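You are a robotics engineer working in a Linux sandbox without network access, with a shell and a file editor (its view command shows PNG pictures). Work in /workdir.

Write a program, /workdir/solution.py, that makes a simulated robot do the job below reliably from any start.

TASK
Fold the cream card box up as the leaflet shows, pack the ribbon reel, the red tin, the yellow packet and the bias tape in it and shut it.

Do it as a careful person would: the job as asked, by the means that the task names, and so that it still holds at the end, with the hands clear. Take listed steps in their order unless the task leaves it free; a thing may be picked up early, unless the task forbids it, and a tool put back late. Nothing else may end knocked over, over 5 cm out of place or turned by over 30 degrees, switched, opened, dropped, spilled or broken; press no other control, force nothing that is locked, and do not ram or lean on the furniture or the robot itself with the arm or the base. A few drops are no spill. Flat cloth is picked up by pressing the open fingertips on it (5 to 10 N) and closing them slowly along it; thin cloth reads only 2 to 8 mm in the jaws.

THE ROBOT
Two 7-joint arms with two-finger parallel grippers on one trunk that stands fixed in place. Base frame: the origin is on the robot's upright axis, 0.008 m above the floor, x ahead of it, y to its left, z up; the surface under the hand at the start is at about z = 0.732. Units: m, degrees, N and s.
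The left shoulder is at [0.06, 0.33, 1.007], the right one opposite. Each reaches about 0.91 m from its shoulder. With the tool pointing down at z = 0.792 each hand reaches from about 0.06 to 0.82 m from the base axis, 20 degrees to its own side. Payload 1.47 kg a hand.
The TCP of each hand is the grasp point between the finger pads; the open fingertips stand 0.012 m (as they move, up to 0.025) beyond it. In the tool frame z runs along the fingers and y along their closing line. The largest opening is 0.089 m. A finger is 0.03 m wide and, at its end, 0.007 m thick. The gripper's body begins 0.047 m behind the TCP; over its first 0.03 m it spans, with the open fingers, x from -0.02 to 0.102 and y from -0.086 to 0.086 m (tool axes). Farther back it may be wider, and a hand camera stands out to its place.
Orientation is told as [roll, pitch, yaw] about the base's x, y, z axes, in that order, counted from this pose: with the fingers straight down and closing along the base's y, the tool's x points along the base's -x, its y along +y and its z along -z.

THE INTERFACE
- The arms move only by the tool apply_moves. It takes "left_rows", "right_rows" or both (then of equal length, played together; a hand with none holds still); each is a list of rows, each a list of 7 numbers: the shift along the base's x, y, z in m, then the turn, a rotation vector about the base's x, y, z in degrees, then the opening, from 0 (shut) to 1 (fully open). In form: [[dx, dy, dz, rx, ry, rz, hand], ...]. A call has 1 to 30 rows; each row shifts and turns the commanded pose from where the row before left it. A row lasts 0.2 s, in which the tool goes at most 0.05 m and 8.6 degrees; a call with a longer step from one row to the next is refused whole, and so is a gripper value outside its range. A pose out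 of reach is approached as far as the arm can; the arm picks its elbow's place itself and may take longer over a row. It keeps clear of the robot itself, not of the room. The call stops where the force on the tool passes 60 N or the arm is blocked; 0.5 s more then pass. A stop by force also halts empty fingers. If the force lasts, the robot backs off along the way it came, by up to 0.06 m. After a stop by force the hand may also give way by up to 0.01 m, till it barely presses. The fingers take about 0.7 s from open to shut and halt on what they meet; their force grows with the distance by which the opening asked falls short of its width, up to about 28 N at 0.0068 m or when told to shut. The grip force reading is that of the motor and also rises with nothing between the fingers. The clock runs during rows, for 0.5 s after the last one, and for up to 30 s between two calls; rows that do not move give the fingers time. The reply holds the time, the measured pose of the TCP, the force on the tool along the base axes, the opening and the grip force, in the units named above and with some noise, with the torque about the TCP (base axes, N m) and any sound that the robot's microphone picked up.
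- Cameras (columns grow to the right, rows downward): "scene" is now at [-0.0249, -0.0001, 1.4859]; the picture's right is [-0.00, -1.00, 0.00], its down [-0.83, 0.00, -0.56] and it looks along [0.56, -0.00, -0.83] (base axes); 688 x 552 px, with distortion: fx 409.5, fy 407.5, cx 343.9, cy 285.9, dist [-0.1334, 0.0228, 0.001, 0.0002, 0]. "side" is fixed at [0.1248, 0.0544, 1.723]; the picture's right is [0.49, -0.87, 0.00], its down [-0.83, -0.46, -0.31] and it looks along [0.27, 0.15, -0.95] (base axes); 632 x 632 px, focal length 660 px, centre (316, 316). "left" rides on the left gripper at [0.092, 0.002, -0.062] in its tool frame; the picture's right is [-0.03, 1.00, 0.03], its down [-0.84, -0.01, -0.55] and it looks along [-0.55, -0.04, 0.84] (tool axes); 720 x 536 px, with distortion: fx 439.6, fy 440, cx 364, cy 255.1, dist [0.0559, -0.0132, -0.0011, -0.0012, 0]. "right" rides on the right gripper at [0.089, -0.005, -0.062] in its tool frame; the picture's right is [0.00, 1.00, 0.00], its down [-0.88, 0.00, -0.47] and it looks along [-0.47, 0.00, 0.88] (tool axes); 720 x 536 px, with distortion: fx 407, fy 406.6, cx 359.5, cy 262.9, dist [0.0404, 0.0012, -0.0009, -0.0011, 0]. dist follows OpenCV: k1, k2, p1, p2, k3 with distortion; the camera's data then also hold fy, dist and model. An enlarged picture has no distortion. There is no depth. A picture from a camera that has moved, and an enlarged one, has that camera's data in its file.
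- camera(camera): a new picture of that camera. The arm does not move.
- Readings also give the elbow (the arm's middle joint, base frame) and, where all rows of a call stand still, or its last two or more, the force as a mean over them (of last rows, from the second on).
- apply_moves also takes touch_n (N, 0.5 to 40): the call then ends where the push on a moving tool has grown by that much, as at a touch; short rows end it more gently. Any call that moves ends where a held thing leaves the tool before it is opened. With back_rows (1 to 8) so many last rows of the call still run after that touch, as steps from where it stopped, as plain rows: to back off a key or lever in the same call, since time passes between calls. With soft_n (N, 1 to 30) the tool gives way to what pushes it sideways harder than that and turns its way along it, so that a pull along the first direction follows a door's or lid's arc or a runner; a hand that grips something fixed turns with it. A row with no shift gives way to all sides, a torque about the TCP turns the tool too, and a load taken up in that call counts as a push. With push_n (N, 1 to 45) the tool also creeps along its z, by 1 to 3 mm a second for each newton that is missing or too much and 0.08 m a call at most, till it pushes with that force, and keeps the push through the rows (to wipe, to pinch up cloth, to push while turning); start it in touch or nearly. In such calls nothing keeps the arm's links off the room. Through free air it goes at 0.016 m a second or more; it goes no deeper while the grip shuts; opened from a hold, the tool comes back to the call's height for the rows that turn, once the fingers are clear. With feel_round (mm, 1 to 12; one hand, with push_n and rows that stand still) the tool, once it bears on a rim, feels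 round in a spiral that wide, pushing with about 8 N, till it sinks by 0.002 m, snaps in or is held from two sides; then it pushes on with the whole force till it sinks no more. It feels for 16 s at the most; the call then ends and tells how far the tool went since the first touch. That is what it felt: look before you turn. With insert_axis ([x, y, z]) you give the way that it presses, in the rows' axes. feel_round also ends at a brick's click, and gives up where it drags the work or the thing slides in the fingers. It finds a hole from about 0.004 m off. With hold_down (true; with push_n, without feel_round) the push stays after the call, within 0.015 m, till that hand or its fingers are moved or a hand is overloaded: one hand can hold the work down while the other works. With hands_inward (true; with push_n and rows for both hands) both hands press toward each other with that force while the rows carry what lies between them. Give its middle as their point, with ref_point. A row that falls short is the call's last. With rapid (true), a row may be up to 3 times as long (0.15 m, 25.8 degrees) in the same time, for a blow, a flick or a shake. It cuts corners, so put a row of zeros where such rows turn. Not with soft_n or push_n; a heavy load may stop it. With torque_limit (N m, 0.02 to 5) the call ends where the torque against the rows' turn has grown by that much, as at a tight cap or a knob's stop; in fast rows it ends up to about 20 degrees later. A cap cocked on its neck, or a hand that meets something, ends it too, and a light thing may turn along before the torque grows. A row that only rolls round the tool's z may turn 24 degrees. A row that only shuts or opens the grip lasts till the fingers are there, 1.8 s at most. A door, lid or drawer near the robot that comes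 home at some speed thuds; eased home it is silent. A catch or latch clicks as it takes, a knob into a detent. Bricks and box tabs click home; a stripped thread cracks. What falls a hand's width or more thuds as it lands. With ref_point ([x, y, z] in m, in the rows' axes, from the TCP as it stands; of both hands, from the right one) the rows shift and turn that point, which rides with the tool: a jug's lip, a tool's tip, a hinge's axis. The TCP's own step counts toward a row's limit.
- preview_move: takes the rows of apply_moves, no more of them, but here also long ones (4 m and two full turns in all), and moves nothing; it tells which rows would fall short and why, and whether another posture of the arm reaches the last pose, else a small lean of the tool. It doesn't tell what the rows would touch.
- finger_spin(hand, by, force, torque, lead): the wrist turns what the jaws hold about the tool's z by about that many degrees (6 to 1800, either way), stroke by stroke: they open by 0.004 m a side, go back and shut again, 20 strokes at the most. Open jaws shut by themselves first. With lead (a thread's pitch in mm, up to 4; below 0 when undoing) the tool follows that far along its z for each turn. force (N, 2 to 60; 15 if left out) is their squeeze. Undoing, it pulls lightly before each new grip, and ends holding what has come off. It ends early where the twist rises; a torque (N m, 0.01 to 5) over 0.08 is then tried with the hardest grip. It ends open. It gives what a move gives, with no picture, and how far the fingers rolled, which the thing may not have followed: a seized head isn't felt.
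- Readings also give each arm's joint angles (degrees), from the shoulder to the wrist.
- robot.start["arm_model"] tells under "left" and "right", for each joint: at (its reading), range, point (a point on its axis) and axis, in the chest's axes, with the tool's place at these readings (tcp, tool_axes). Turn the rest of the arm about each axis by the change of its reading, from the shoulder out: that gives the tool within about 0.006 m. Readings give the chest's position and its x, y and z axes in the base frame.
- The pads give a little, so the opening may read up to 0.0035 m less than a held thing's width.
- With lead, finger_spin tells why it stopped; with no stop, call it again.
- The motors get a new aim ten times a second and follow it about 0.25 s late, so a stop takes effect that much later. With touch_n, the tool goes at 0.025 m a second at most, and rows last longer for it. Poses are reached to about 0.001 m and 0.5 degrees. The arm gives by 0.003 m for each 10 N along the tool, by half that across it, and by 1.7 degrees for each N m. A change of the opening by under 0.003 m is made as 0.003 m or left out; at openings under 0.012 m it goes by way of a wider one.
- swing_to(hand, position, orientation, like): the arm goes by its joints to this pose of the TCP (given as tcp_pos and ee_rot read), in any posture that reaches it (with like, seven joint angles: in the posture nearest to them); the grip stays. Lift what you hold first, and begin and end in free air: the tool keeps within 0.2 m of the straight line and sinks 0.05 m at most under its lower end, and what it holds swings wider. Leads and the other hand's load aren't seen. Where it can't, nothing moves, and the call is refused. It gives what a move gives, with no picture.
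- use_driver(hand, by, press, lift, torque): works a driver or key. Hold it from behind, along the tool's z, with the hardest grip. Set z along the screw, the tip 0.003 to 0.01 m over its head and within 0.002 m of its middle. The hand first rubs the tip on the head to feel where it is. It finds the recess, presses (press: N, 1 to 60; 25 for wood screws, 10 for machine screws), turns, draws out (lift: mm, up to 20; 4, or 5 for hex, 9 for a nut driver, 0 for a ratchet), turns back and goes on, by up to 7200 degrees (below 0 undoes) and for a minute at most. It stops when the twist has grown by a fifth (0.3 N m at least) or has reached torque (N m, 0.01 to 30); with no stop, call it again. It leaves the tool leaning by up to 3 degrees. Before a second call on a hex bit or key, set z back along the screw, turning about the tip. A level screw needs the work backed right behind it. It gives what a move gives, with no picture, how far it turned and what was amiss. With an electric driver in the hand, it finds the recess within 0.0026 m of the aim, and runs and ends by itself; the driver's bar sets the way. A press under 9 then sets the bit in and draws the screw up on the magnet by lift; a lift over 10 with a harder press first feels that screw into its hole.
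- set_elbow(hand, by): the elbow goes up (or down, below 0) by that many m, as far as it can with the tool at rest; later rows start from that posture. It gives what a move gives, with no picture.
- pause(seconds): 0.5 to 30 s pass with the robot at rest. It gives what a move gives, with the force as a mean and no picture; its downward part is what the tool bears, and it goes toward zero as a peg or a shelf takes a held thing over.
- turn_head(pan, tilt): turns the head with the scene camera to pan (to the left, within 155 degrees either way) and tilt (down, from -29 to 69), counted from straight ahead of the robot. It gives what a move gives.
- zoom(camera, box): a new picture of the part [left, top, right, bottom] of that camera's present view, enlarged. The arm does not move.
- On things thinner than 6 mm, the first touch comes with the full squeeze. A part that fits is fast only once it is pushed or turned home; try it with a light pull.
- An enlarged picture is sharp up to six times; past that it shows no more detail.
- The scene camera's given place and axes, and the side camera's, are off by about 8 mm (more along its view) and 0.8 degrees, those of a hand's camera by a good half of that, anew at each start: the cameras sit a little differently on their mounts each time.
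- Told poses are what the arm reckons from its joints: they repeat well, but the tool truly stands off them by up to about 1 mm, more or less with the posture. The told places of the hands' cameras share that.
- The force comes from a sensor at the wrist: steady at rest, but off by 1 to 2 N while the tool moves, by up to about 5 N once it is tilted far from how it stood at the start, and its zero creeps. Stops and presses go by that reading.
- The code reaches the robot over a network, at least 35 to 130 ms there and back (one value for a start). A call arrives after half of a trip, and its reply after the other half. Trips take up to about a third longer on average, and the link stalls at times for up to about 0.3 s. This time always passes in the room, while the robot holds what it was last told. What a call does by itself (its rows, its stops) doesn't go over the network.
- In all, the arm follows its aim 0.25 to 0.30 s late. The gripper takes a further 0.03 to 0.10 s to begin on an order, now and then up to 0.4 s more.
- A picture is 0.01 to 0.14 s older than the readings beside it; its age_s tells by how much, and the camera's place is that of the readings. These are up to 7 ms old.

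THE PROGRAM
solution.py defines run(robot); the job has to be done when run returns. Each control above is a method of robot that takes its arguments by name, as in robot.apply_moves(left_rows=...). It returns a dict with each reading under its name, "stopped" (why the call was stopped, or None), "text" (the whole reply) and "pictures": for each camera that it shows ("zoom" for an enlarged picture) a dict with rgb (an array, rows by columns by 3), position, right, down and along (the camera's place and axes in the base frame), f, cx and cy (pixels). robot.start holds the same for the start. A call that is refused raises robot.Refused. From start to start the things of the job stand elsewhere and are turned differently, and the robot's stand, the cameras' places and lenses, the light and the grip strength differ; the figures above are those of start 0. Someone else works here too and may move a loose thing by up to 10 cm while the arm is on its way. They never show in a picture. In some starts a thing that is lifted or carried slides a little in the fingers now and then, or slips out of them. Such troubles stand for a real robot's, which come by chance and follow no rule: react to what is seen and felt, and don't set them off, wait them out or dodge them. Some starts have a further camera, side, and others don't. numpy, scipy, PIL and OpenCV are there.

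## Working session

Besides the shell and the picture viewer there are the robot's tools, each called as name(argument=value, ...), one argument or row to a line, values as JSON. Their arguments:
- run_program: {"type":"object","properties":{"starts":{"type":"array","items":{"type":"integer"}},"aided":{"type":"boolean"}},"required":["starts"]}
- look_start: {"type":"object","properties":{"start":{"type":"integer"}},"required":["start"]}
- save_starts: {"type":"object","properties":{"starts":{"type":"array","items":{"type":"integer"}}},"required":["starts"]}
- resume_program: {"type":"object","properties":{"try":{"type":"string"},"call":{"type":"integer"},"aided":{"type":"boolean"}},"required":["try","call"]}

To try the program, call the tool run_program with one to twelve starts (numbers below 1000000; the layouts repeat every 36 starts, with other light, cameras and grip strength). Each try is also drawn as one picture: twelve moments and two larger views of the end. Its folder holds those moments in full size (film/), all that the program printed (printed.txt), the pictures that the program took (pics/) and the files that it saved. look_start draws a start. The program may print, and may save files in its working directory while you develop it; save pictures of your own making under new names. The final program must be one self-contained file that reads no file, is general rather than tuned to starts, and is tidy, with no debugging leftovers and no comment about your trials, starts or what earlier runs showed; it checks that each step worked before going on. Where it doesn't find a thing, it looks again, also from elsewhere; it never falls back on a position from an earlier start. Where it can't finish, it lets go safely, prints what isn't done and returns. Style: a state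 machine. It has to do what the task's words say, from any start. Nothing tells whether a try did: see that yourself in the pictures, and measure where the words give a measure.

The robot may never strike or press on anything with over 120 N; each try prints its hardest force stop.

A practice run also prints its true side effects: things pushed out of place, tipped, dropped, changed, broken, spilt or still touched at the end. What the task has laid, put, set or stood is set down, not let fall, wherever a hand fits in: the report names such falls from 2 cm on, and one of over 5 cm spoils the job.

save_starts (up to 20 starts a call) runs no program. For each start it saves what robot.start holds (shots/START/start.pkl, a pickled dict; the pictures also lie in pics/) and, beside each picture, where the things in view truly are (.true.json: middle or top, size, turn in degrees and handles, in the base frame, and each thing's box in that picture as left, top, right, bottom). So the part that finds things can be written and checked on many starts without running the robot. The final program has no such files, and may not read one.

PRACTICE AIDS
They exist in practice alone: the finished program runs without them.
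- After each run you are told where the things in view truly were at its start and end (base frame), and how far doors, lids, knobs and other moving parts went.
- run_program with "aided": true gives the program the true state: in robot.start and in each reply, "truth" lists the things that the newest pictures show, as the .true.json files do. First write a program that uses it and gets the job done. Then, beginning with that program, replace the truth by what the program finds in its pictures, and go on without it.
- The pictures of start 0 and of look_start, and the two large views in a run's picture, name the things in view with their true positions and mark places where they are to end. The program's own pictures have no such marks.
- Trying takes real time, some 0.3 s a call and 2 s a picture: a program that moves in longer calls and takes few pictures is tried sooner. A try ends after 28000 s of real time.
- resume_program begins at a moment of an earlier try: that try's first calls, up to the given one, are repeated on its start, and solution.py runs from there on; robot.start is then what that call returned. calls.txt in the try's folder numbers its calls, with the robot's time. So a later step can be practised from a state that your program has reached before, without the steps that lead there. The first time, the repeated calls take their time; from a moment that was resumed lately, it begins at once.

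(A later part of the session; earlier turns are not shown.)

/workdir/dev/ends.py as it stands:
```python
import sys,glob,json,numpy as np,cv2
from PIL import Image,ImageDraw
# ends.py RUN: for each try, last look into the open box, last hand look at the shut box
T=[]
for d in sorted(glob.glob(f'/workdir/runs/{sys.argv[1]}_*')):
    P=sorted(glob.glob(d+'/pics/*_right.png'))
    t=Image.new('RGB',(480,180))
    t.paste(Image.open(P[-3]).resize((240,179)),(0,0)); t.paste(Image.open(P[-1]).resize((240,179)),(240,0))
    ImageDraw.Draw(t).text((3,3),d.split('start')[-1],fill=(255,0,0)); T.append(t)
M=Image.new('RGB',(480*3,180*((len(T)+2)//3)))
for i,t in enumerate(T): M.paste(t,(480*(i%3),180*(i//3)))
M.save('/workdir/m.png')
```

run_program(
  starts=[1132,1133,1134,1135,1136,1137,1138,1139,1140,1141,1142,1143],
)

```text
start 1132: the program ran to its end; ended at 848 s after 413 calls; force stops 0; side effects: none; picture: runs/168_start1132/film.png
truly, at the start (base frame, m): cream card box middle [0.6, 0.146, 0.744], turned -1.0 degrees; ribbon reel middle [0.738, -0.099, 0.752], turned -32.0 degrees; cream card box inside top [0.6, 0.147, 0.745], turned -1.0 degrees; red tin middle [0.524, -0.112, 0.751], turned 117.0 degrees; yellow packet middle [0.632, -0.101, 0.75], turned -152.0 degrees; bias tape middle [0.817, -0.009, 0.752], turned -76.0 degrees; cream card box left back ear middle [0.489, 0.256, 0.744], turned to 0.0 degrees (shut 90.0, open 0.0); cream card box left side middle [0.487, 0.148, 0.744], turned to -0.0 degrees (shut 90.0, open 0.0); cream card box left front ear middle [0.484, 0.041, 0.744], turned to -0.0 degrees (shut 90.0, open 0.0); cream card box left lid wing middle [0.502, 0.363, 0.744], turned to 0.0 degrees (shut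 90.0, open 0.0); cream card box back wall middle [0.602, 0.254, 0.744], turned to -0.0 degrees (shut 90.0, open 0.0); cream card box lid middle [0.605, 0.357, 0.744], turned to 0.0 degrees (shut 90.0, open 0.0); cream card box front wall middle [0.597, 0.037, 0.744], turned to -0.0 degrees (shut 90.0, open 0.0); cream card box inner wall middle [0.596, -0.022, 0.744], turned to -0.0 degrees (shut 90.0, open 0.0); cream card box wall top middle [0.597, 0.007, 0.744], turned to -0.0 degrees (shut 90.0, open 0.0); cream card box right back ear middle [0.715, 0.25, 0.744], turned to 0.0 degrees (shut 90.0, open 0.0)
truly, at the end (base frame, m): cream card box middle [0.538, -0.043, 0.744], turned 6.0 degrees; ribbon reel middle [0.566, -0.008, 0.755], turned -26.0 degrees; cream card box inside top [0.537, -0.042, 0.745], turned 6.0 degrees; red tin middle [0.5, -0.01, 0.754], turned 108.0 degrees; yellow packet middle [0.58, -0.07, 0.753], turned -83.0 degrees; bias tape middle [0.503, -0.074, 0.755], turned -83.0 degrees
truly, parts that move: cream card box left back ear turns from 90 (shut) to 0 (open) degrees: 0 at the start, -46.5 to 172 on the way, 89.5 at the end; cream card box left side turns from 90 (shut) to 0 (open) degrees: -0 at the start, -0.1 to 151.3 on the way, 90 at the end; cream card box left front ear turns from 90 (shut) to 0 (open) degrees: -0 at the start, -46.5 to 171.4 on the way, 89.6 at the end; cream card box left lid wing turns from 90 (shut) to 0 (open) degrees: 0 at the start, -0.3 to 157.4 on the way, 93.2 at the end; cream card box back wall turns from 90 (shut) to 0 (open) degrees: -0 at the start, -0.1 to 90.5 on the way, 87.2 at the end; cream card box lid turns from 90 (shut) to 0 (open) degrees: 0 at the start, 0 to 92.9 on the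 way, 92.9 at the end; cream card box front wall turns from 90 (shut) to 0 (open) degrees: -0 at the start, -0 to 90.6 on the way, 89.5 at the end; cream card box inner wall turns from 90 (shut) to 0 (open) degrees: -0 at the start, -0 to 117.7 on the way, 94.7 at the end
The box is folded, packed and shut.

start 1133: the program ran to its end; ended at 823 s after 399 calls; force stops 0; side effects: none; picture: runs/168_start1133/film.png
truly, at the start (base frame, m): cream card box middle [0.554, 0.186, 0.734], turned -35.0 degrees; ribbon reel middle [0.333, -0.005, 0.742], turned -14.0 degrees; cream card box inside top [0.555, 0.188, 0.735], turned -35.0 degrees; red tin middle [0.5, -0.202, 0.742], turned -4.0 degrees; yellow packet middle [0.421, -0.118, 0.74], turned 154.0 degrees; bias tape middle [0.569, -0.137, 0.741], turned -57.0 degrees; cream card box front wall middle [0.492, 0.098, 0.734], turned to -0.0 degrees (shut 90.0, open 0.0); cream card box left side middle [0.461, 0.251, 0.734], turned to -0.0 degrees (shut 90.0, open 0.0); cream card box left front ear middle [0.4, 0.163, 0.734], turned to -0.0 degrees (shut 90.0, open 0.0); cream card box wall top middle [0.475, 0.073, 0.734], turned to -0.0 degrees (shut 90.0, open 0.0); cream card box inner wall middle [0.458, 0.049, 0.734], turned to -0.0 degrees (shut 90.0, open 0.0); cream card box back wall middle [0.616, 0.275, 0.734], turned to -0.0 degrees (shut 90.0, open 0.0); cream card box right side middle [0.647, 0.121, 0.734], turned to -0.0 degrees (shut 90.0, open 0.0); cream card box left back ear middle [0.523, 0.339, 0.734], turned to 0.0 degrees (shut 90.0, open 0.0); cream card box right front ear middle [0.585, 0.033, 0.734], turned to -0.0 degrees (shut 90.0, open 0.0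); cream card box right back ear middle [0.708, 0.21, 0.734], turned to 0.0 degrees (shut 90.0, open 0.0)
truly, at the end (base frame, m): cream card box middle [0.552, -0.042, 0.734], turned 10.0 degrees; ribbon reel middle [0.578, -0.003, 0.745], turned -51.0 degrees; cream card box inside top [0.552, -0.04, 0.735], turned 10.0 degrees; red tin middle [0.511, -0.01, 0.745], turned -8.0 degrees; yellow packet middle [0.592, -0.067, 0.743], turned 100.0 degrees; bias tape middle [0.517, -0.074, 0.744], turned -80.0 degrees
truly, parts that move: cream card box front wall turns from 90 (shut) to 0 (open) degrees: -0 at the start, -0 to 90.8 on the way, 89.5 at the end; cream card box left side turns from 90 (shut) to 0 (open) degrees: -0 at the start, -0.3 to 147.6 on the way, 89.4 at the end; cream card box left front ear turns from 90 (shut) to 0 (open) degrees: -0 at the start, -31.2 to 172 on the way, 89.6 at the end; cream card box wall top turns from 90 (shut) to 0 (open) degrees: -0 at the start, -0 to 86.4 on the way, 83.1 at the end; cream card box inner wall turns from 90 (shut) to 0 (open) degrees: -0 at the start, -0 to 123.6 on the way, 96 at the end; cream card box back wall turns from 90 (shut) to 0 (open) degrees: -0 at the start, -0.1 to 90.5 on the way, 86.9 at the end; cream card box right side turns from 90 (shut) to 0 (open) degrees: -0 at the start, -0 to 148.8 on the way, 89.8 at the end; cream card box left back ear turns from 90 (shut) to 0 (open) degrees: 0 at the start, -31.2 to 172 on the way, 89.6 at the end
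Setback in laying the blank within reach: the ribbon reel is not in the fingers.
The box is folded, packed and shut.

start 1134: the program ran to its end; ended at 810 s after 387 calls; force stops 0; side effects: none; picture: runs/168_start1134/film.png
truly, at the start (base frame, m): cream card box middle [0.6, 0.151, 0.742], turned -55.0 degrees; ribbon reel middle [0.377, -0.12, 0.751], turned 32.0 degrees; cream card box inside top [0.602, 0.152, 0.744], turned -55.0 degrees; red tin middle [0.389, -0.033, 0.75], turned 97.0 degrees; yellow packet middle [0.511, -0.064, 0.749], turned 126.0 degrees; bias tape middle [0.501, -0.171, 0.75], turned -145.0 degrees; cream card box left front ear middle [0.447, 0.181, 0.742], turned to -0.0 degrees (shut 90.0, open 0.0); cream card box wall top middle [0.488, 0.071, 0.742], turned to -0.0 degrees (shut 90.0, open 0.0); cream card box front wall middle [0.512, 0.088, 0.742], turned to -0.0 degrees (shut 90.0, open 0.0); cream card box inner wall middle [0.464, 0.054, 0.742], turned to -0.0 degrees (shut 90.0, open 0.0); cream card box left side middle [0.535, 0.243, 0.742], turned to -0.0 degrees (shut 90.0, open 0.0); cream card box right front ear middle [0.578, -0.003, 0.742], turned to -0.0 degrees (shut 90.0, open 0.0); cream card box left back ear middle [0.622, 0.305, 0.742], turned to 0.0 degrees (shut 90.0, open 0.0); cream card box back wall middle [0.688, 0.214, 0.742], turned to -0.0 degrees (shut 90.0, open 0.0); cream card box right side middle [0.666, 0.059, 0.742], turned to -0.0 degrees (shut 90.0, open 0.0); cream card box right back ear middle [0.753, 0.121, 0.742], turned to 0.0 degrees (shut 90.0, open 0.0)
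truly, at the end (base frame, m): cream card box middle [0.532, -0.039, 0.742], turned 5.0 degrees; ribbon reel middle [0.558, -0.006, 0.754], turned 7.0 degrees; cream card box inside top [0.531, -0.038, 0.744], turned 5.0 degrees; red tin middle [0.492, -0.003, 0.753], turned 87.0 degrees; yellow packet middle [0.571, -0.067, 0.752], turned 95.0 degrees; bias tape middle [0.495, -0.068, 0.753], turned -85.0 degrees
truly, parts that move: cream card box left front ear turns from 90 (shut) to 0 (open) degrees: -0 at the start, -34.7 to 172 on the way, 89.6 at the end; cream card box wall top turns from 90 (shut) to 0 (open) degrees: -0 at the start, -0 to 81.6 on the way, 78.5 at the end; cream card box front wall turns from 90 (shut) to 0 (open) degrees: -0 at the start, -0 to 90.6 on the way, 89.6 at the end; cream card box inner wall turns from 90 (shut) to 0 (open) degrees: -0 at the start, -0 to 132.6 on the way, 100.6 at the end; cream card box left side turns from 90 (shut) to 0 (open) degrees: -0 at the start, -0 to 148.4 on the way, 90.1 at the end; cream card box right front ear turns from 90 (shut) to 0 (open) degrees: -0 at the start, -34.3 to 172 on the way, 89.6 at the end; cream card box left back ear turns from 90 (shut) to 0 (open) degrees: 0 at the start, -34.6 to 171.7 on the way, 89.4 at the end; cream card box back wall turns from 90 (shut) to 0 (open) degrees: -0 at the start, -0.1 to 90.5 on the way, 87 at the end
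The box is folded, packed and shut.

start 1135: the program ran to its end; ended at 684 s after 330 calls; force stops 0; side effects: none; picture: runs/168_start1135/film.png
truly, at the start (base frame, m): cream card box middle [0.439, 0.161, 0.742], turned 6.0 degrees; ribbon reel middle [0.43, -0.151, 0.751], turned 91.0 degrees; cream card box inside top [0.439, 0.163, 0.744], turned 6.0 degrees; red tin middle [0.376, -0.062, 0.75], turned -77.0 degrees; yellow packet middle [0.511, -0.095, 0.75], turned -133.0 degrees; bias tape middle [0.622, -0.059, 0.75], turned -65.0 degrees; cream card box right side middle [0.552, 0.173, 0.742], turned to -0.0 degrees (shut 90.0, open 0.0); cream card box back wall middle [0.428, 0.269, 0.742], turned to -0.0 degrees (shut 90.0, open 0.0); cream card box right back ear middle [0.541, 0.28, 0.742], turned to 0.0 degrees (shut 90.0, open 0.0); cream card box front wall middle [0.451, 0.053, 0.742], turned to -0.0 degrees (shut 90.0, open 0.0); cream card box left side middle [0.327, 0.15, 0.742], turned to -0.0 degrees (shut 90.0, open 0.0); cream card box right front ear middle [0.563, 0.066, 0.742], turned to -0.0 degrees (shut 90.0, open 0.0); cream card box wall top middle [0.454, 0.024, 0.742], turned to -0.0 degrees (shut 90.0, open 0.0); cream card box left back ear middle [0.316, 0.257, 0.742], turned to 0.0 degrees (shut 90.0, open 0.0); cream card box inner wall middle [0.457, -0.005, 0.742], turned to -0.0 degrees (shut 90.0, open 0.0); cream card box left front ear middle [0.338, 0.043, 0.742], turned to -0.0 degrees (shut 90.0, open 0.0)
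truly, at the end (base frame, m): cream card box middle [0.463, 0.055, 0.742], turned 15.0 degrees; ribbon reel middle [0.483, 0.093, 0.754], turned 76.0 degrees; cream card box inside top [0.463, 0.057, 0.744], turned 15.0 degrees; red tin middle [0.418, 0.084, 0.753], turned -107.0 degrees; yellow packet middle [0.508, 0.034, 0.753], turned 105.0 degrees; bias tape middle [0.431, 0.02, 0.753], turned -76.0 degrees; cream card box left back ear middle [0.388, 0.117, 0.769], turned to 89.5 degrees (shut 90.0, open 0.0); cream card box back wall middle [0.442, 0.135, 0.769], turned to 87.7 degrees (shut 90.0, open 0.0)
truly, parts that move: cream card box right side turns from 90 (shut) to 0 (open) degrees: -0 at the start, -0 to 148.3 on the way, 89.6 at the end; cream card box back wall turns from 90 (shut) to 0 (open) degrees: -0 at the start, -0.1 to 90.5 on the way, 87.7 at the end; cream card box right back ear turns from 90 (shut) to 0 (open) degrees: 0 at the start, -34 to 172 on the way, 89.4 at the end; cream card box front wall turns from 90 (shut) to 0 (open) degrees: -0 at the start, -0 to 90.6 on the way, 89.5 at the end; cream card box left side turns from 90 (shut) to 0 (open) degrees: -0 at the start, -0 to 149.7 on the way, 89.7 at the end; cream card box right front ear turns from 90 (shut) to 0 (open) degrees: -0 at the start, -34.1 to 172 on the way, 89.6 at the end; cream card box wall top turns from 90 (shut) to 0 (open) degrees: -0 at the start, -0 to 86.9 on the way, 84.1 at the end; cream card box left back ear turns from 90 (shut) to 0 (open) degrees: 0 at the start, -40.3 to 172 on the way, 89.5 at the end
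The box is folded, packed and shut.

start 1136: the program ran to its end; ended at 841 s after 420 calls; force stops 0; side effects: none; picture: runs/168_start1136/film.png
truly, at the start (base frame, m): cream card box middle [0.55, 0.173, 0.745], turned -7.0 degrees; ribbon reel middle [0.604, -0.174, 0.753], turned 110.0 degrees; cream card box inside top [0.55, 0.174, 0.746], turned -7.0 degrees; red tin middle [0.394, 0.034, 0.753], turned 7.0 degrees; yellow packet middle [0.524, -0.072, 0.752], turned -93.0 degrees; bias tape middle [0.42, -0.171, 0.752], turned -68.0 degrees; cream card box left side middle [0.438, 0.186, 0.745], turned to -0.0 degrees (shut 90.0, open 0.0); cream card box left front ear middle [0.425, 0.079, 0.745], turned to -0.0 degrees (shut 90.0, open 0.0); cream card box left back ear middle [0.451, 0.293, 0.745], turned to 0.0 degrees (shut 90.0, open 0.0); cream card box front wall middle [0.537, 0.065, 0.745], turned to -0.0 degrees (shut 90.0, open 0.0); cream card box wall top middle [0.534, 0.035, 0.745], turned to -0.0 degrees (shut 90.0, open 0.0); cream card box back wall middle [0.563, 0.28, 0.745], turned to -0.0 degrees (shut 90.0, open 0.0); cream card box inner wall middle [0.53, 0.006, 0.745], turned to -0.0 degrees (shut 90.0, open 0.0); cream card box right side middle [0.662, 0.159, 0.745], turned to -0.0 degrees (shut 90.0, open 0.0); cream card box left lid wing middle [0.474, 0.398, 0.745], turned to 0.0 degrees (shut 90.0, open 0.0); cream card box right front ear middle [0.649, 0.052, 0.745], turned to -0.0 degrees (shut 90.0, open 0.0)
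truly, at the end (base frame, m): cream card box middle [0.441, 0.042, 0.745], turned 5.0 degrees; ribbon reel middle [0.475, 0.078, 0.756], turned 100.0 degrees; cream card box inside top [0.441, 0.044, 0.746], turned 5.0 degrees; red tin middle [0.407, 0.079, 0.756], turned -84.0 degrees; yellow packet middle [0.482, 0.016, 0.755], turned -86.0 degrees; bias tape middle [0.406, 0.014, 0.755], turned -85.0 degrees; cream card box left back ear middle [0.377, 0.116, 0.772], turned to 89.5 degrees (shut 90.0, open 0.0)
truly, parts that move: cream card box left side turns from 90 (shut) to 0 (open) degrees: -0 at the start, -0 to 149 on the way, 89.4 at the end; cream card box left front ear turns from 90 (shut) to 0 (open) degrees: -0 at the start, -37.4 to 171 on the way, 89.6 at the end; cream card box left back ear turns from 90 (shut) to 0 (open) degrees: 0 at the start, -37.3 to 172 on the way, 89.5 at the end; cream card box front wall turns from 90 (shut) to 0 (open) degrees: -0 at the start, -0 to 90.6 on the way, 89.5 at the end; cream card box wall top turns from 90 (shut) to 0 (open) degrees: -0 at the start, -0 to 89.9 on the way, 88.3 at the end; cream card box back wall turns from 90 (shut) to 0 (open) degrees: -0 at the start, -0.1 to 90.5 on the way, 87.1 at the end; cream card box inner wall turns from 90 (shut) to 0 (open) degrees: -0 at the start, -0 to 110.2 on the way, 91 at the end; cream card box right side turns from 90 (shut) to 0 (open) degrees: -0 at the start, -0 to 151.5 on the way, 89.4 at the end
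Setback in laying the blank within reach: the move was stopped: stopped in row 14 (right hand): the held thing left the tool; the commanded pose is now the measured one.
Setback in packing the items: the red tin is not in the fingers.
The box is folded, packed and shut.

start 1137: the program ran to its end; ended at 767 s after 365 calls; force stops 0; side effects: none; picture: runs/168_start1137/film.png
truly, at the start (base frame, m): cream card box middle [0.576, 0.167, 0.738], turned 8.0 degrees; ribbon reel middle [0.377, -0.109, 0.746], turned -82.0 degrees; cream card box inside top [0.576, 0.168, 0.74], turned 8.0 degrees; red tin middle [0.591, -0.174, 0.745], turned -18.0 degrees; yellow packet middle [0.375, 0.031, 0.744], turned -92.0 degrees; bias tape middle [0.446, -0.031, 0.746], turned 94.0 degrees; cream card box left side middle [0.464, 0.152, 0.738], turned to -0.0 degrees (shut 90.0, open 0.0); cream card box left back ear middle [0.45, 0.258, 0.738], turned to 0.0 degrees (shut 90.0, open 0.0); cream card box left front ear middle [0.478, 0.045, 0.738], turned to -0.0 degrees (shut 90.0, open 0.0); cream card box back wall middle [0.562, 0.274, 0.738], turned to -0.0 degrees (shut 90.0, open 0.0); cream card box front wall middle [0.591, 0.059, 0.738], turned to -0.0 degrees (shut 90.0, open 0.0); cream card box wall top middle [0.595, 0.03, 0.738], turned to -0.0 degrees (shut 90.0, open 0.0); cream card box left lid wing middle [0.446, 0.366, 0.738], turned to 0.0 degrees (shut 90.0, open 0.0); cream card box inner wall middle [0.598, 0.0, 0.738], turned to -0.0 degrees (shut 90.0, open 0.0); cream card box right side middle [0.688, 0.182, 0.738], turned to -0.0 degrees (shut 90.0, open 0.0); cream card box lid middle [0.548, 0.376, 0.738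], turned to -0.0 degrees (shut 90.0, open 0.0)
truly, at the end (base frame, m): cream card box middle [0.511, -0.02, 0.738], turned 4.0 degrees; ribbon reel middle [0.541, 0.016, 0.749], turned -152.0 degrees; cream card box inside top [0.511, -0.018, 0.74], turned 4.0 degrees; red tin middle [0.473, 0.017, 0.748], turned -29.0 degrees; yellow packet middle [0.549, -0.048, 0.747], turned -85.0 degrees; bias tape middle [0.473, -0.048, 0.749], turned 94.0 degrees
truly, parts that move: cream card box left side turns from 90 (shut) to 0 (open) degrees: -0 at the start, -0 to 148 on the way, 90 at the end; cream card box left back ear turns from 90 (shut) to 0 (open) degrees: 0 at the start, -33.1 to 172 on the way, 89.4 at the end; cream card box left front ear turns from 90 (shut) to 0 (open) degrees: -0 at the start, -33.1 to 172 on the way, 89.6 at the end; cream card box back wall turns from 90 (shut) to 0 (open) degrees: -0 at the start, -0.1 to 90.5 on the way, 87 at the end; cream card box front wall turns from 90 (shut) to 0 (open) degrees: -0 at the start, -0 to 90.6 on the way, 89.5 at the end; cream card box wall top turns from 90 (shut) to 0 (open) degrees: -0 at the start, -0 to 86 on the way, 82.6 at the end; cream card box left lid wing turns from 90 (shut) to 0 (open) degrees: 0 at the start, 0 to 155.5 on the way, 90.9 at the end; cream card box inner wall turns from 90 (shut) to 0 (open) degrees: -0 at the start, -0 to 132.3 on the way, 96.6 at the end
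The box is folded, packed and shut.

start 1138: the program ran to its end; ended at 732 s after 344 calls; force stops 0; side effects: none; picture: runs/168_start1138/film.png
truly, at the start (base frame, m): cream card box middle [0.445, 0.124, 0.734], turned -7.0 degrees; ribbon reel middle [0.332, -0.173, 0.742], turned -69.0 degrees; cream card box inside top [0.445, 0.126, 0.736], turned -7.0 degrees; red tin middle [0.593, -0.119, 0.741], turned 35.0 degrees; yellow packet middle [0.392, -0.145, 0.741], turned -53.0 degrees; bias tape middle [0.491, -0.148, 0.741], turned -74.0 degrees; cream card box front wall middle [0.432, 0.016, 0.734], turned to -0.0 degrees (shut 90.0, open 0.0); cream card box wall top middle [0.429, -0.013, 0.734], turned to -0.0 degrees (shut 90.0, open 0.0); cream card box right side middle [0.557, 0.111, 0.734], turned to -0.0 degrees (shut 90.0, open 0.0); cream card box right front ear middle [0.545, 0.004, 0.734], turned to -0.0 degrees (shut 90.0, open 0.0); cream card box inner wall middle [0.426, -0.043, 0.734], turned to -0.0 degrees (shut 90.0, open 0.0); cream card box left side middle [0.332, 0.137, 0.734], turned to -0.0 degrees (shut 90.0, open 0.0); cream card box left front ear middle [0.32, 0.03, 0.734], turned to -0.0 degrees (shut 90.0, open 0.0); cream card box back wall middle [0.457, 0.231, 0.734], turned to -0.0 degrees (shut 90.0, open 0.0); cream card box right back ear middle [0.569, 0.218, 0.734], turned to 0.0 degrees (shut 90.0, open 0.0); cream card box left back ear middle [0.345, 0.244, 0.734], turned to 0.0 degrees (shut 90.0, open 0.0)
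truly, at the end (base frame, m): cream card box middle [0.443, 0.045, 0.734], turned 5.0 degrees; ribbon reel middle [0.47, 0.079, 0.745], turned -139.0 degrees; cream card box inside top [0.443, 0.047, 0.736], turned 5.0 degrees; red tin middle [0.404, 0.082, 0.744], turned 25.0 degrees; yellow packet middle [0.477, 0.02, 0.744], turned 95.0 degrees; bias tape middle [0.405, 0.017, 0.744], turned -85.0 degrees; cream card box left back ear middle [0.379, 0.118, 0.761], turned to 89.7 degrees (shut 90.0, open 0.0)
truly, parts that move: cream card box front wall turns from 90 (shut) to 0 (open) degrees: -0 at the start, -0 to 90.6 on the way, 89.5 at the end; cream card box wall top turns from 90 (shut) to 0 (open) degrees: -0 at the start, -0 to 86.8 on the way, 83.8 at the end; cream card box right side turns from 90 (shut) to 0 (open) degrees: -0 at the start, -0 to 148.4 on the way, 89 at the end; cream card box right front ear turns from 90 (shut) to 0 (open) degrees: -0 at the start, -34.3 to 172 on the way, 89.6 at the end; cream card box inner wall turns from 90 (shut) to 0 (open) degrees: -0 at the start, -0 to 125.1 on the way, 95.3 at the end; cream card box left side turns from 90 (shut) to 0 (open) degrees: -0 at the start, -0 to 146.6 on the way, 89.3 at the end; cream card box left front ear turns from 90 (shut) to 0 (open) degrees: -0 at the start, -27.9 to 172 on the way, 89.6 at the end; cream card box back wall turns from 90 (shut) to 0 (open) degrees: -0 at the start, -0.1 to 90.6 on the way, 87.1 at the end
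Setback in packing the items: the move was stopped: stopped in row 15 (right hand): the held thing left the tool; the commanded pose is now the measured one.
The box is folded, packed and shut.

start 1139: the program ran to its end; ended at 777 s after 367 calls; force stops 0; side effects: none; picture: runs/168_start1139/film.png
truly, at the start (base frame, m): cream card box middle [0.485, 0.16, 0.75], turned -13.0 degrees; ribbon reel middle [0.304, -0.022, 0.758], turned 5.0 degrees; cream card box inside top [0.485, 0.162, 0.752], turned -13.0 degrees; red tin middle [0.402, -0.086, 0.758], turned -107.0 degrees; yellow packet middle [0.536, -0.078, 0.757], turned 168.0 degrees; bias tape middle [0.442, -0.169, 0.758], turned 171.0 degrees; cream card box left side middle [0.375, 0.186, 0.75], turned to -0.0 degrees (shut 90.0, open 0.0); cream card box left back ear middle [0.4, 0.291, 0.75], turned to 0.0 degrees (shut 90.0, open 0.0); cream card box back wall middle [0.51, 0.265, 0.75], turned to -0.0 degrees (shut 90.0, open 0.0); cream card box left front ear middle [0.35, 0.081, 0.75], turned to -0.0 degrees (shut 90.0, open 0.0); cream card box front wall middle [0.46, 0.055, 0.75], turned to -0.0 degrees (shut 90.0, open 0.0); cream card box wall top middle [0.453, 0.026, 0.75], turned to -0.0 degrees (shut 90.0, open 0.0); cream card box right side middle [0.595, 0.134, 0.75], turned to -0.0 degrees (shut 90.0, open 0.0); cream card box inner wall middle [0.446, -0.003, 0.75], turned to -0.0 degrees (shut 90.0, open 0.0); cream card box right back ear middle [0.62, 0.239, 0.75], turned to 0.0 degrees (shut 90.0, open 0.0); cream card box left lid wing middle [0.435, 0.392, 0.75], turned to 0.0 degrees (shut 90.0, open 0.0)
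truly, at the end (base frame, m): cream card box middle [0.513, 0.017, 0.75], turned 15.0 degrees; ribbon reel middle [0.537, 0.057, 0.761], turned -25.0 degrees; cream card box inside top [0.513, 0.019, 0.752], turned 15.0 degrees; red tin middle [0.469, 0.043, 0.761], turned 178.0 degrees; yellow packet middle [0.557, -0.003, 0.76], turned 105.0 degrees; bias tape middle [0.481, -0.021, 0.761], turned 105.0 degrees
truly, parts that move: cream card box left side turns from 90 (shut) to 0 (open) degrees: -0 at the start, -0 to 150.3 on the way, 90.1 at the end; cream card box left back ear turns from 90 (shut) to 0 (open) degrees: 0 at the start, -42.6 to 172 on the way, 89.5 at the end; cream card box back wall turns from 90 (shut) to 0 (open) degrees: -0 at the start, -0.1 to 90.5 on the way, 87.2 at the end; cream card box left front ear turns from 90 (shut) to 0 (open) degrees: -0 at the start, -42.7 to 172 on the way, 89.6 at the end; cream card box front wall turns from 90 (shut) to 0 (open) degrees: -0 at the start, -0 to 90.6 on the way, 89.5 at the end; cream card box wall top turns from 90 (shut) to 0 (open) degrees: -0 at the start, -0 to 85.3 on the way, 82.2 at the end; cream card box right side turns from 90 (shut) to 0 (open) degrees: -0 at the start, -0 to 146.8 on the way, 89.9 at the end; cream card box inner wall turns from 90 (shut) to 0 (open) degrees: -0 at the start, -0 to 132.3 on the way, 96.9 at the end
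The box is folded, packed and shut.

start 1140: the program ran to its end; ended at 786 s after 384 calls; force stops 0; side effects: none; picture: runs/168_start1140/film.png
truly, at the start (base frame, m): cream card box middle [0.599, 0.17, 0.746], turned 14.0 degrees; ribbon reel middle [0.69, -0.125, 0.754], turned -166.0 degrees; cream card box inside top [0.598, 0.171, 0.747], turned 14.0 degrees; red tin middle [0.441, -0.14, 0.753], turned 10.0 degrees; yellow packet middle [0.577, -0.081, 0.752], turned -14.0 degrees; bias tape middle [0.555, -0.148, 0.753], turned -104.0 degrees; cream card box left side middle [0.489, 0.142, 0.746], turned to -0.0 degrees (shut 90.0, open 0.0); cream card box left back ear middle [0.463, 0.246, 0.746], turned to 0.0 degrees (shut 90.0, open 0.0); cream card box left front ear middle [0.516, 0.037, 0.746], turned to -0.0 degrees (shut 90.0, open 0.0); cream card box left lid wing middle [0.446, 0.352, 0.746], turned to 0.0 degrees (shut 90.0, open 0.0); cream card box back wall middle [0.572, 0.275, 0.746], turned to -0.0 degrees (shut 90.0, open 0.0); cream card box front wall middle [0.626, 0.065, 0.746], turned to -0.0 degrees (shut 90.0, open 0.0); cream card box wall top middle [0.633, 0.036, 0.746], turned to -0.0 degrees (shut 90.0, open 0.0); cream card box inner wall middle [0.641, 0.008, 0.746], turned to -0.0 degrees (shut 90.0, open 0.0); cream card box lid middle [0.546, 0.374, 0.746], turned to -0.0 degrees (shut 90.0, open 0.0)
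truly, at the end (base frame, m): cream card box middle [0.471, 0.013, 0.746], turned 0.0 degrees; ribbon reel middle [0.506, 0.045, 0.757], turned 180.0 degrees; cream card box inside top [0.471, 0.014, 0.747], turned 0.0 degrees; red tin middle [0.438, 0.05, 0.756], turned -8.0 degrees; yellow packet middle [0.51, -0.018, 0.755], turned -89.0 degrees; bias tape middle [0.433, -0.013, 0.756], turned -90.0 degrees
truly, parts that move: cream card box left side turns from 90 (shut) to 0 (open) degrees: -0 at the start, -0 to 151.1 on the way, 90.5 at the end; cream card box left back ear turns from 90 (shut) to 0 (open) degrees: 0 at the start, -45.7 to 172 on the way, 89.5 at the end; cream card box left front ear turns from 90 (shut) to 0 (open) degrees: -0 at the start, -45.8 to 172 on the way, 89.6 at the end; cream card box left lid wing turns from 90 (shut) to 0 (open) degrees: 0 at the start, -0.4 to 154.7 on the way, 90.9 at the end; cream card box back wall turns from 90 (shut) to 0 (open) degrees: -0 at the start, -0.1 to 90.5 on the way, 87.2 at the end; cream card box front wall turns from 90 (shut) to 0 (open) degrees: -0 at the start, -0 to 90.6 on the way, 89.5 at the end; cream card box wall top turns from 90 (shut) to 0 (open) degrees: -0 at the start, -0 to 86.6 on the way, 83.6 at the end; cream card box inner wall turns from 90 (shut) to 0 (open) degrees: -0 at the start, -0 to 129.5 on the way, 95.6 at the end
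Setback in packing the items: the red tin is not in the fingers.
The box is folded, packed and shut.

start 1141: the program ran to its end; ended at 783 s after 384 calls; force stops 0; side effects: none; picture: runs/168_start1141/film.png
truly, at the start (base frame, m): cream card box middle [0.482, 0.165, 0.732], turned 35.0 degrees; ribbon reel middle [0.433, -0.058, 0.74], turned -30.0 degrees; cream card box inside top [0.481, 0.167, 0.733], turned 35.0 degrees; red tin middle [0.654, -0.01, 0.74], turned 158.0 degrees; yellow packet middle [0.646, -0.14, 0.739], turned -105.0 degrees; bias tape middle [0.549, -0.07, 0.74], turned -50.0 degrees; cream card box back wall middle [0.419, 0.253, 0.732], turned to -0.0 degrees (shut 90.0, open 0.0); cream card box left back ear middle [0.328, 0.187, 0.732], turned to 0.0 degrees (shut 90.0, open 0.0); cream card box left side middle [0.39, 0.1, 0.732], turned to -0.0 degrees (shut 90.0, open 0.0); cream card box lid middle [0.36, 0.337, 0.732], turned to -0.0 degrees (shut 90.0, open 0.0); cream card box right back ear middle [0.512, 0.318, 0.732], turned to 0.0 degrees (shut 90.0, open 0.0); cream card box right side middle [0.574, 0.231, 0.732], turned to -0.0 degrees (shut 90.0, open 0.0); cream card box left lid wing middle [0.274, 0.281, 0.732], turned to 0.0 degrees (shut 90.0, open 0.0); cream card box front wall middle [0.545, 0.077, 0.732], turned to -0.0 degrees (shut 90.0, open 0.0); cream card box left front ear middle [0.452, 0.012, 0.732], turned to -0.0 degrees (shut 90.0, open 0.0); cream card box inner wall middle [0.579, 0.028, 0.732], turned to -0.0 degrees (shut 90.0, open 0.0)
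truly, at the end (base frame, m): cream card box middle [0.481, 0.01, 0.732], turned 3.0 degrees; ribbon reel middle [0.511, 0.044, 0.743], turned -58.0 degrees; cream card box inside top [0.481, 0.012, 0.733], turned 3.0 degrees; red tin middle [0.446, 0.048, 0.743], turned 132.0 degrees; yellow packet middle [0.52, -0.018, 0.742], turned -87.0 degrees; bias tape middle [0.445, -0.018, 0.743], turned -86.0 degrees
truly, parts that move: cream card box back wall turns from 90 (shut) to 0 (open) degrees: -0 at the start, -0.1 to 90.5 on the way, 87.1 at the end; cream card box left back ear turns from 90 (shut) to 0 (open) degrees: 0 at the start, -28.2 to 172 on the way, 89.4 at the end; cream card box left side turns from 90 (shut) to 0 (open) degrees: -0 at the start, -0 to 147 on the way, 89.4 at the end; cream card box lid turns from 90 (shut) to 0 (open) degrees: -0 at the start, -0.2 to 92.9 on the way, 92.9 at the end; cream card box right back ear turns from 90 (shut) to 0 (open) degrees: 0 at the start, -40.7 to 172 on the way, 89.4 at the end; cream card box right side turns from 90 (shut) to 0 (open) degrees: -0 at the start, -0 to 150 on the way, 89.4 at the end; cream card box left lid wing turns from 90 (shut) to 0 (open) degrees: 0 at the start, 0 to 150.7 on the way, 89.3 at the end; cream card box front wall turns from 90 (shut) to 0 (open) degrees: -0 at the start, -0 to 90.6 on the way, 89.5 at the end
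The box is folded, packed and shut.

start 1142: the program ran to its end; ended at 766 s after 372 calls; force stops 0; side effects: none; picture: runs/168_start1142/film.png
truly, at the start (base frame, m): cream card box middle [0.54, 0.165, 0.741], turned -4.0 degrees; ribbon reel middle [0.541, -0.118, 0.75], turned 85.0 degrees; cream card box inside top [0.54, 0.166, 0.742], turned -4.0 degrees; red tin middle [0.773, -0.149, 0.749], turned 110.0 degrees; yellow packet middle [0.65, -0.126, 0.749], turned -8.0 degrees; bias tape middle [0.649, -0.03, 0.749], turned -177.0 degrees; cream card box left side middle [0.427, 0.173, 0.741], turned to -0.0 degrees (shut 90.0, open 0.0); cream card box left back ear middle [0.435, 0.28, 0.741], turned to 0.0 degrees (shut 90.0, open 0.0); cream card box back wall middle [0.548, 0.273, 0.741], turned to -0.0 degrees (shut 90.0, open 0.0); cream card box left front ear middle [0.419, 0.065, 0.741], turned to -0.0 degrees (shut 90.0, open 0.0); cream card box left lid wing middle [0.453, 0.386, 0.741], turned to 0.0 degrees (shut 90.0, open 0.0); cream card box front wall middle [0.532, 0.057, 0.741], turned to -0.0 degrees (shut 90.0, open 0.0); cream card box lid middle [0.555, 0.375, 0.741], turned to 0.0 degrees (shut 90.0, open 0.0); cream card box wall top middle [0.53, 0.027, 0.741], turned to -0.0 degrees (shut 90.0, open 0.0); cream card box right side middle [0.653, 0.157, 0.741], turned to -0.0 degrees (shut 90.0, open 0.0); cream card box right back ear middle [0.66, 0.264, 0.741], turned to 0.0 degrees (shut 90.0, open 0.0)
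truly, at the end (base frame, m): cream card box middle [0.49, 0.024, 0.741], turned 11.0 degrees; ribbon reel middle [0.516, 0.061, 0.753], turned 66.0 degrees; cream card box inside top [0.49, 0.025, 0.742], turned 11.0 degrees; red tin middle [0.45, 0.057, 0.752], turned 105.0 degrees; yellow packet middle [0.532, -0.002, 0.752], turned -79.0 degrees; bias tape middle [0.457, -0.008, 0.752], turned 101.0 degrees
truly, parts that move: cream card box left side turns from 90 (shut) to 0 (open) degrees: -0 at the start, -0 to 148.4 on the way, 89.4 at the end; cream card box left back ear turns from 90 (shut) to 0 (open) degrees: 0 at the start, -34.8 to 171.3 on the way, 89.4 at the end; cream card box back wall turns from 90 (shut) to 0 (open) degrees: -0 at the start, -0.1 to 90.5 on the way, 87.6 at the end; cream card box left front ear turns from 90 (shut) to 0 (open) degrees: -0 at the start, -34.9 to 172 on the way, 89.6 at the end; cream card box left lid wing turns from 90 (shut) to 0 (open) degrees: 0 at the start, -0.2 to 156.2 on the way, 91.7 at the end; cream card box front wall turns from 90 (shut) to 0 (open) degrees: -0 at the start, -0 to 90.7 on the way, 89.5 at the end; cream card box lid turns from 90 (shut) to 0 (open) degrees: 0 at the start, 0 to 92.9 on the way, 92.9 at the end; cream card box wall top turns from 90 (shut) to 0 (open) degrees: -0 at the start, -0 to 84.3 on the way, 81.1 at the end
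The box is folded, packed and shut.

start 1143: the program ran to its end; ended at 905 s after 429 calls; force stops 0; side effects: none; picture: runs/168_start1143/film.png
truly, at the start (base frame, m): cream card box middle [0.526, 0.139, 0.747], turned -79.0 degrees; ribbon reel middle [0.297, -0.032, 0.756], turned -136.0 degrees; cream card box inside top [0.527, 0.139, 0.749], turned -79.0 degrees; red tin middle [0.526, -0.181, 0.755], turned 161.0 degrees; yellow packet middle [0.474, -0.099, 0.755], turned -106.0 degrees; bias tape middle [0.375, -0.055, 0.755], turned -168.0 degrees; cream card box left front ear middle [0.398, 0.229, 0.747], turned to -0.0 degrees (shut 90.0, open 0.0); cream card box front wall middle [0.42, 0.118, 0.747], turned to -0.0 degrees (shut 90.0, open 0.0); cream card box wall top middle [0.39, 0.112, 0.747], turned to -0.0 degrees (shut 90.0, open 0.0); cream card box left side middle [0.504, 0.25, 0.747], turned to -0.0 degrees (shut 90.0, open 0.0); cream card box inner wall middle [0.361, 0.106, 0.747], turned to -0.0 degrees (shut 90.0, open 0.0); cream card box right front ear middle [0.442, 0.007, 0.747], turned to -0.0 degrees (shut 90.0, open 0.0); cream card box right side middle [0.548, 0.028, 0.747], turned to -0.0 degrees (shut 90.0, open 0.0); cream card box left back ear middle [0.609, 0.27, 0.747], turned to 0.0 degrees (shut 90.0, open 0.0); cream card box back wall middle [0.632, 0.16, 0.747], turned to -0.0 degrees (shut 90.0, open 0.0); cream card box right back ear middle [0.653, 0.049, 0.747], turned to 0.0 degrees (shut 90.0, open 0.0)
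truly, at the end (base frame, m): cream card box middle [0.492, 0.0, 0.747], turned 8.0 degrees; ribbon reel middle [0.518, 0.038, 0.759], turned -173.0 degrees; cream card box inside top [0.492, 0.001, 0.749], turned 8.0 degrees; red tin middle [0.452, 0.035, 0.758], turned 154.0 degrees; yellow packet middle [0.533, -0.024, 0.758], turned -82.0 degrees; bias tape middle [0.458, -0.03, 0.758], turned 98.0 degrees
truly, parts that move: cream card box left front ear turns from 90 (shut) to 0 (open) degrees: -0 at the start, -27.9 to 172 on the way, 89.6 at the end; cream card box front wall turns from 90 (shut) to 0 (open) degrees: -0 at the start, -0 to 90.6 on the way, 89.5 at the end; cream card box wall top turns from 90 (shut) to 0 (open) degrees: -0 at the start, -0 to 96.9 on the way, 84.8 at the end; cream card box left side turns from 90 (shut) to 0 (open) degrees: -0 at the start, -0 to 146.8 on the way, 89.6 at the end; cream card box inner wall turns from 90 (shut) to 0 (open) degrees: -0 at the start, -0 to 107.1 on the way, 94.4 at the end; cream card box right front ear turns from 90 (shut) to 0 (open) degrees: -0 at the start, -35.3 to 172 on the way, 89.6 at the end; cream card box right side turns from 90 (shut) to 0 (open) degrees: -0 at the start, -0 to 148.6 on the way, 89.4 at the end; cream card box left back ear turns from 90 (shut) to 0 (open) degrees: 0 at the start, -27.9 to 171.9 on the way, 89.4 at the end
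Setback in rolling the inner wall into its slots: the tabs did not click into their slots.
The box is folded, packed and shut.
```

```bash
cd /workdir && python3 dev/ends.py 168
```

```text
(no output)
```

View /workdir/m.png

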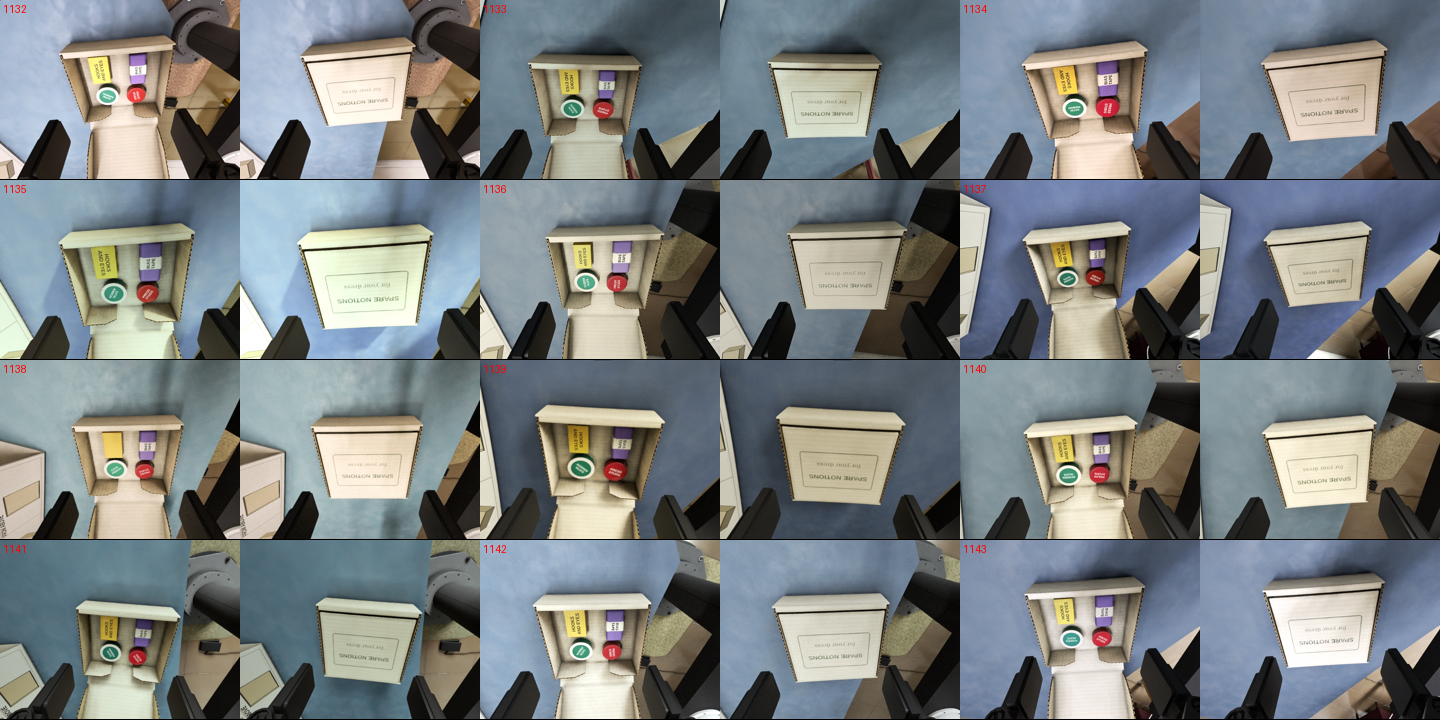

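```bash
cd /workdir && ls runs/168_start1138 && grep -n -i "left the tool\|stopped" runs/168_start1138/calls.txt | head; sed -n 1,5p runs/168_start1138/calls.txt | cut -c1-300; ls runs/168_start1138/pics | grep png | tail -30 | tr '\n' ' '
```

```text
calls.txt
film
film.png
pics
printed.txt
solution.py
1 4.9 s swing_to
2 9.7 s swing_to
3 9.9 s camera
4 10.1 s zoom
5 10.5 s camera
207_left.png 225_left.png 228_left.png 235_left.png 251_right.png 278_scene.png 279_zoom.png 281_right.png 284_right.png 287_right.png 296_right.png 299_right.png 302_right.png 311_right.png 314_right.png 317_right.png 325_scene.png 326_zoom.png 328_right.png 332_scene.png 333_zoom.png 335_right.png 338_right.png 341_right.png 349_right.png 352_right.png 356_right.png 364_right.png 366_right.png 389_right.png 
```

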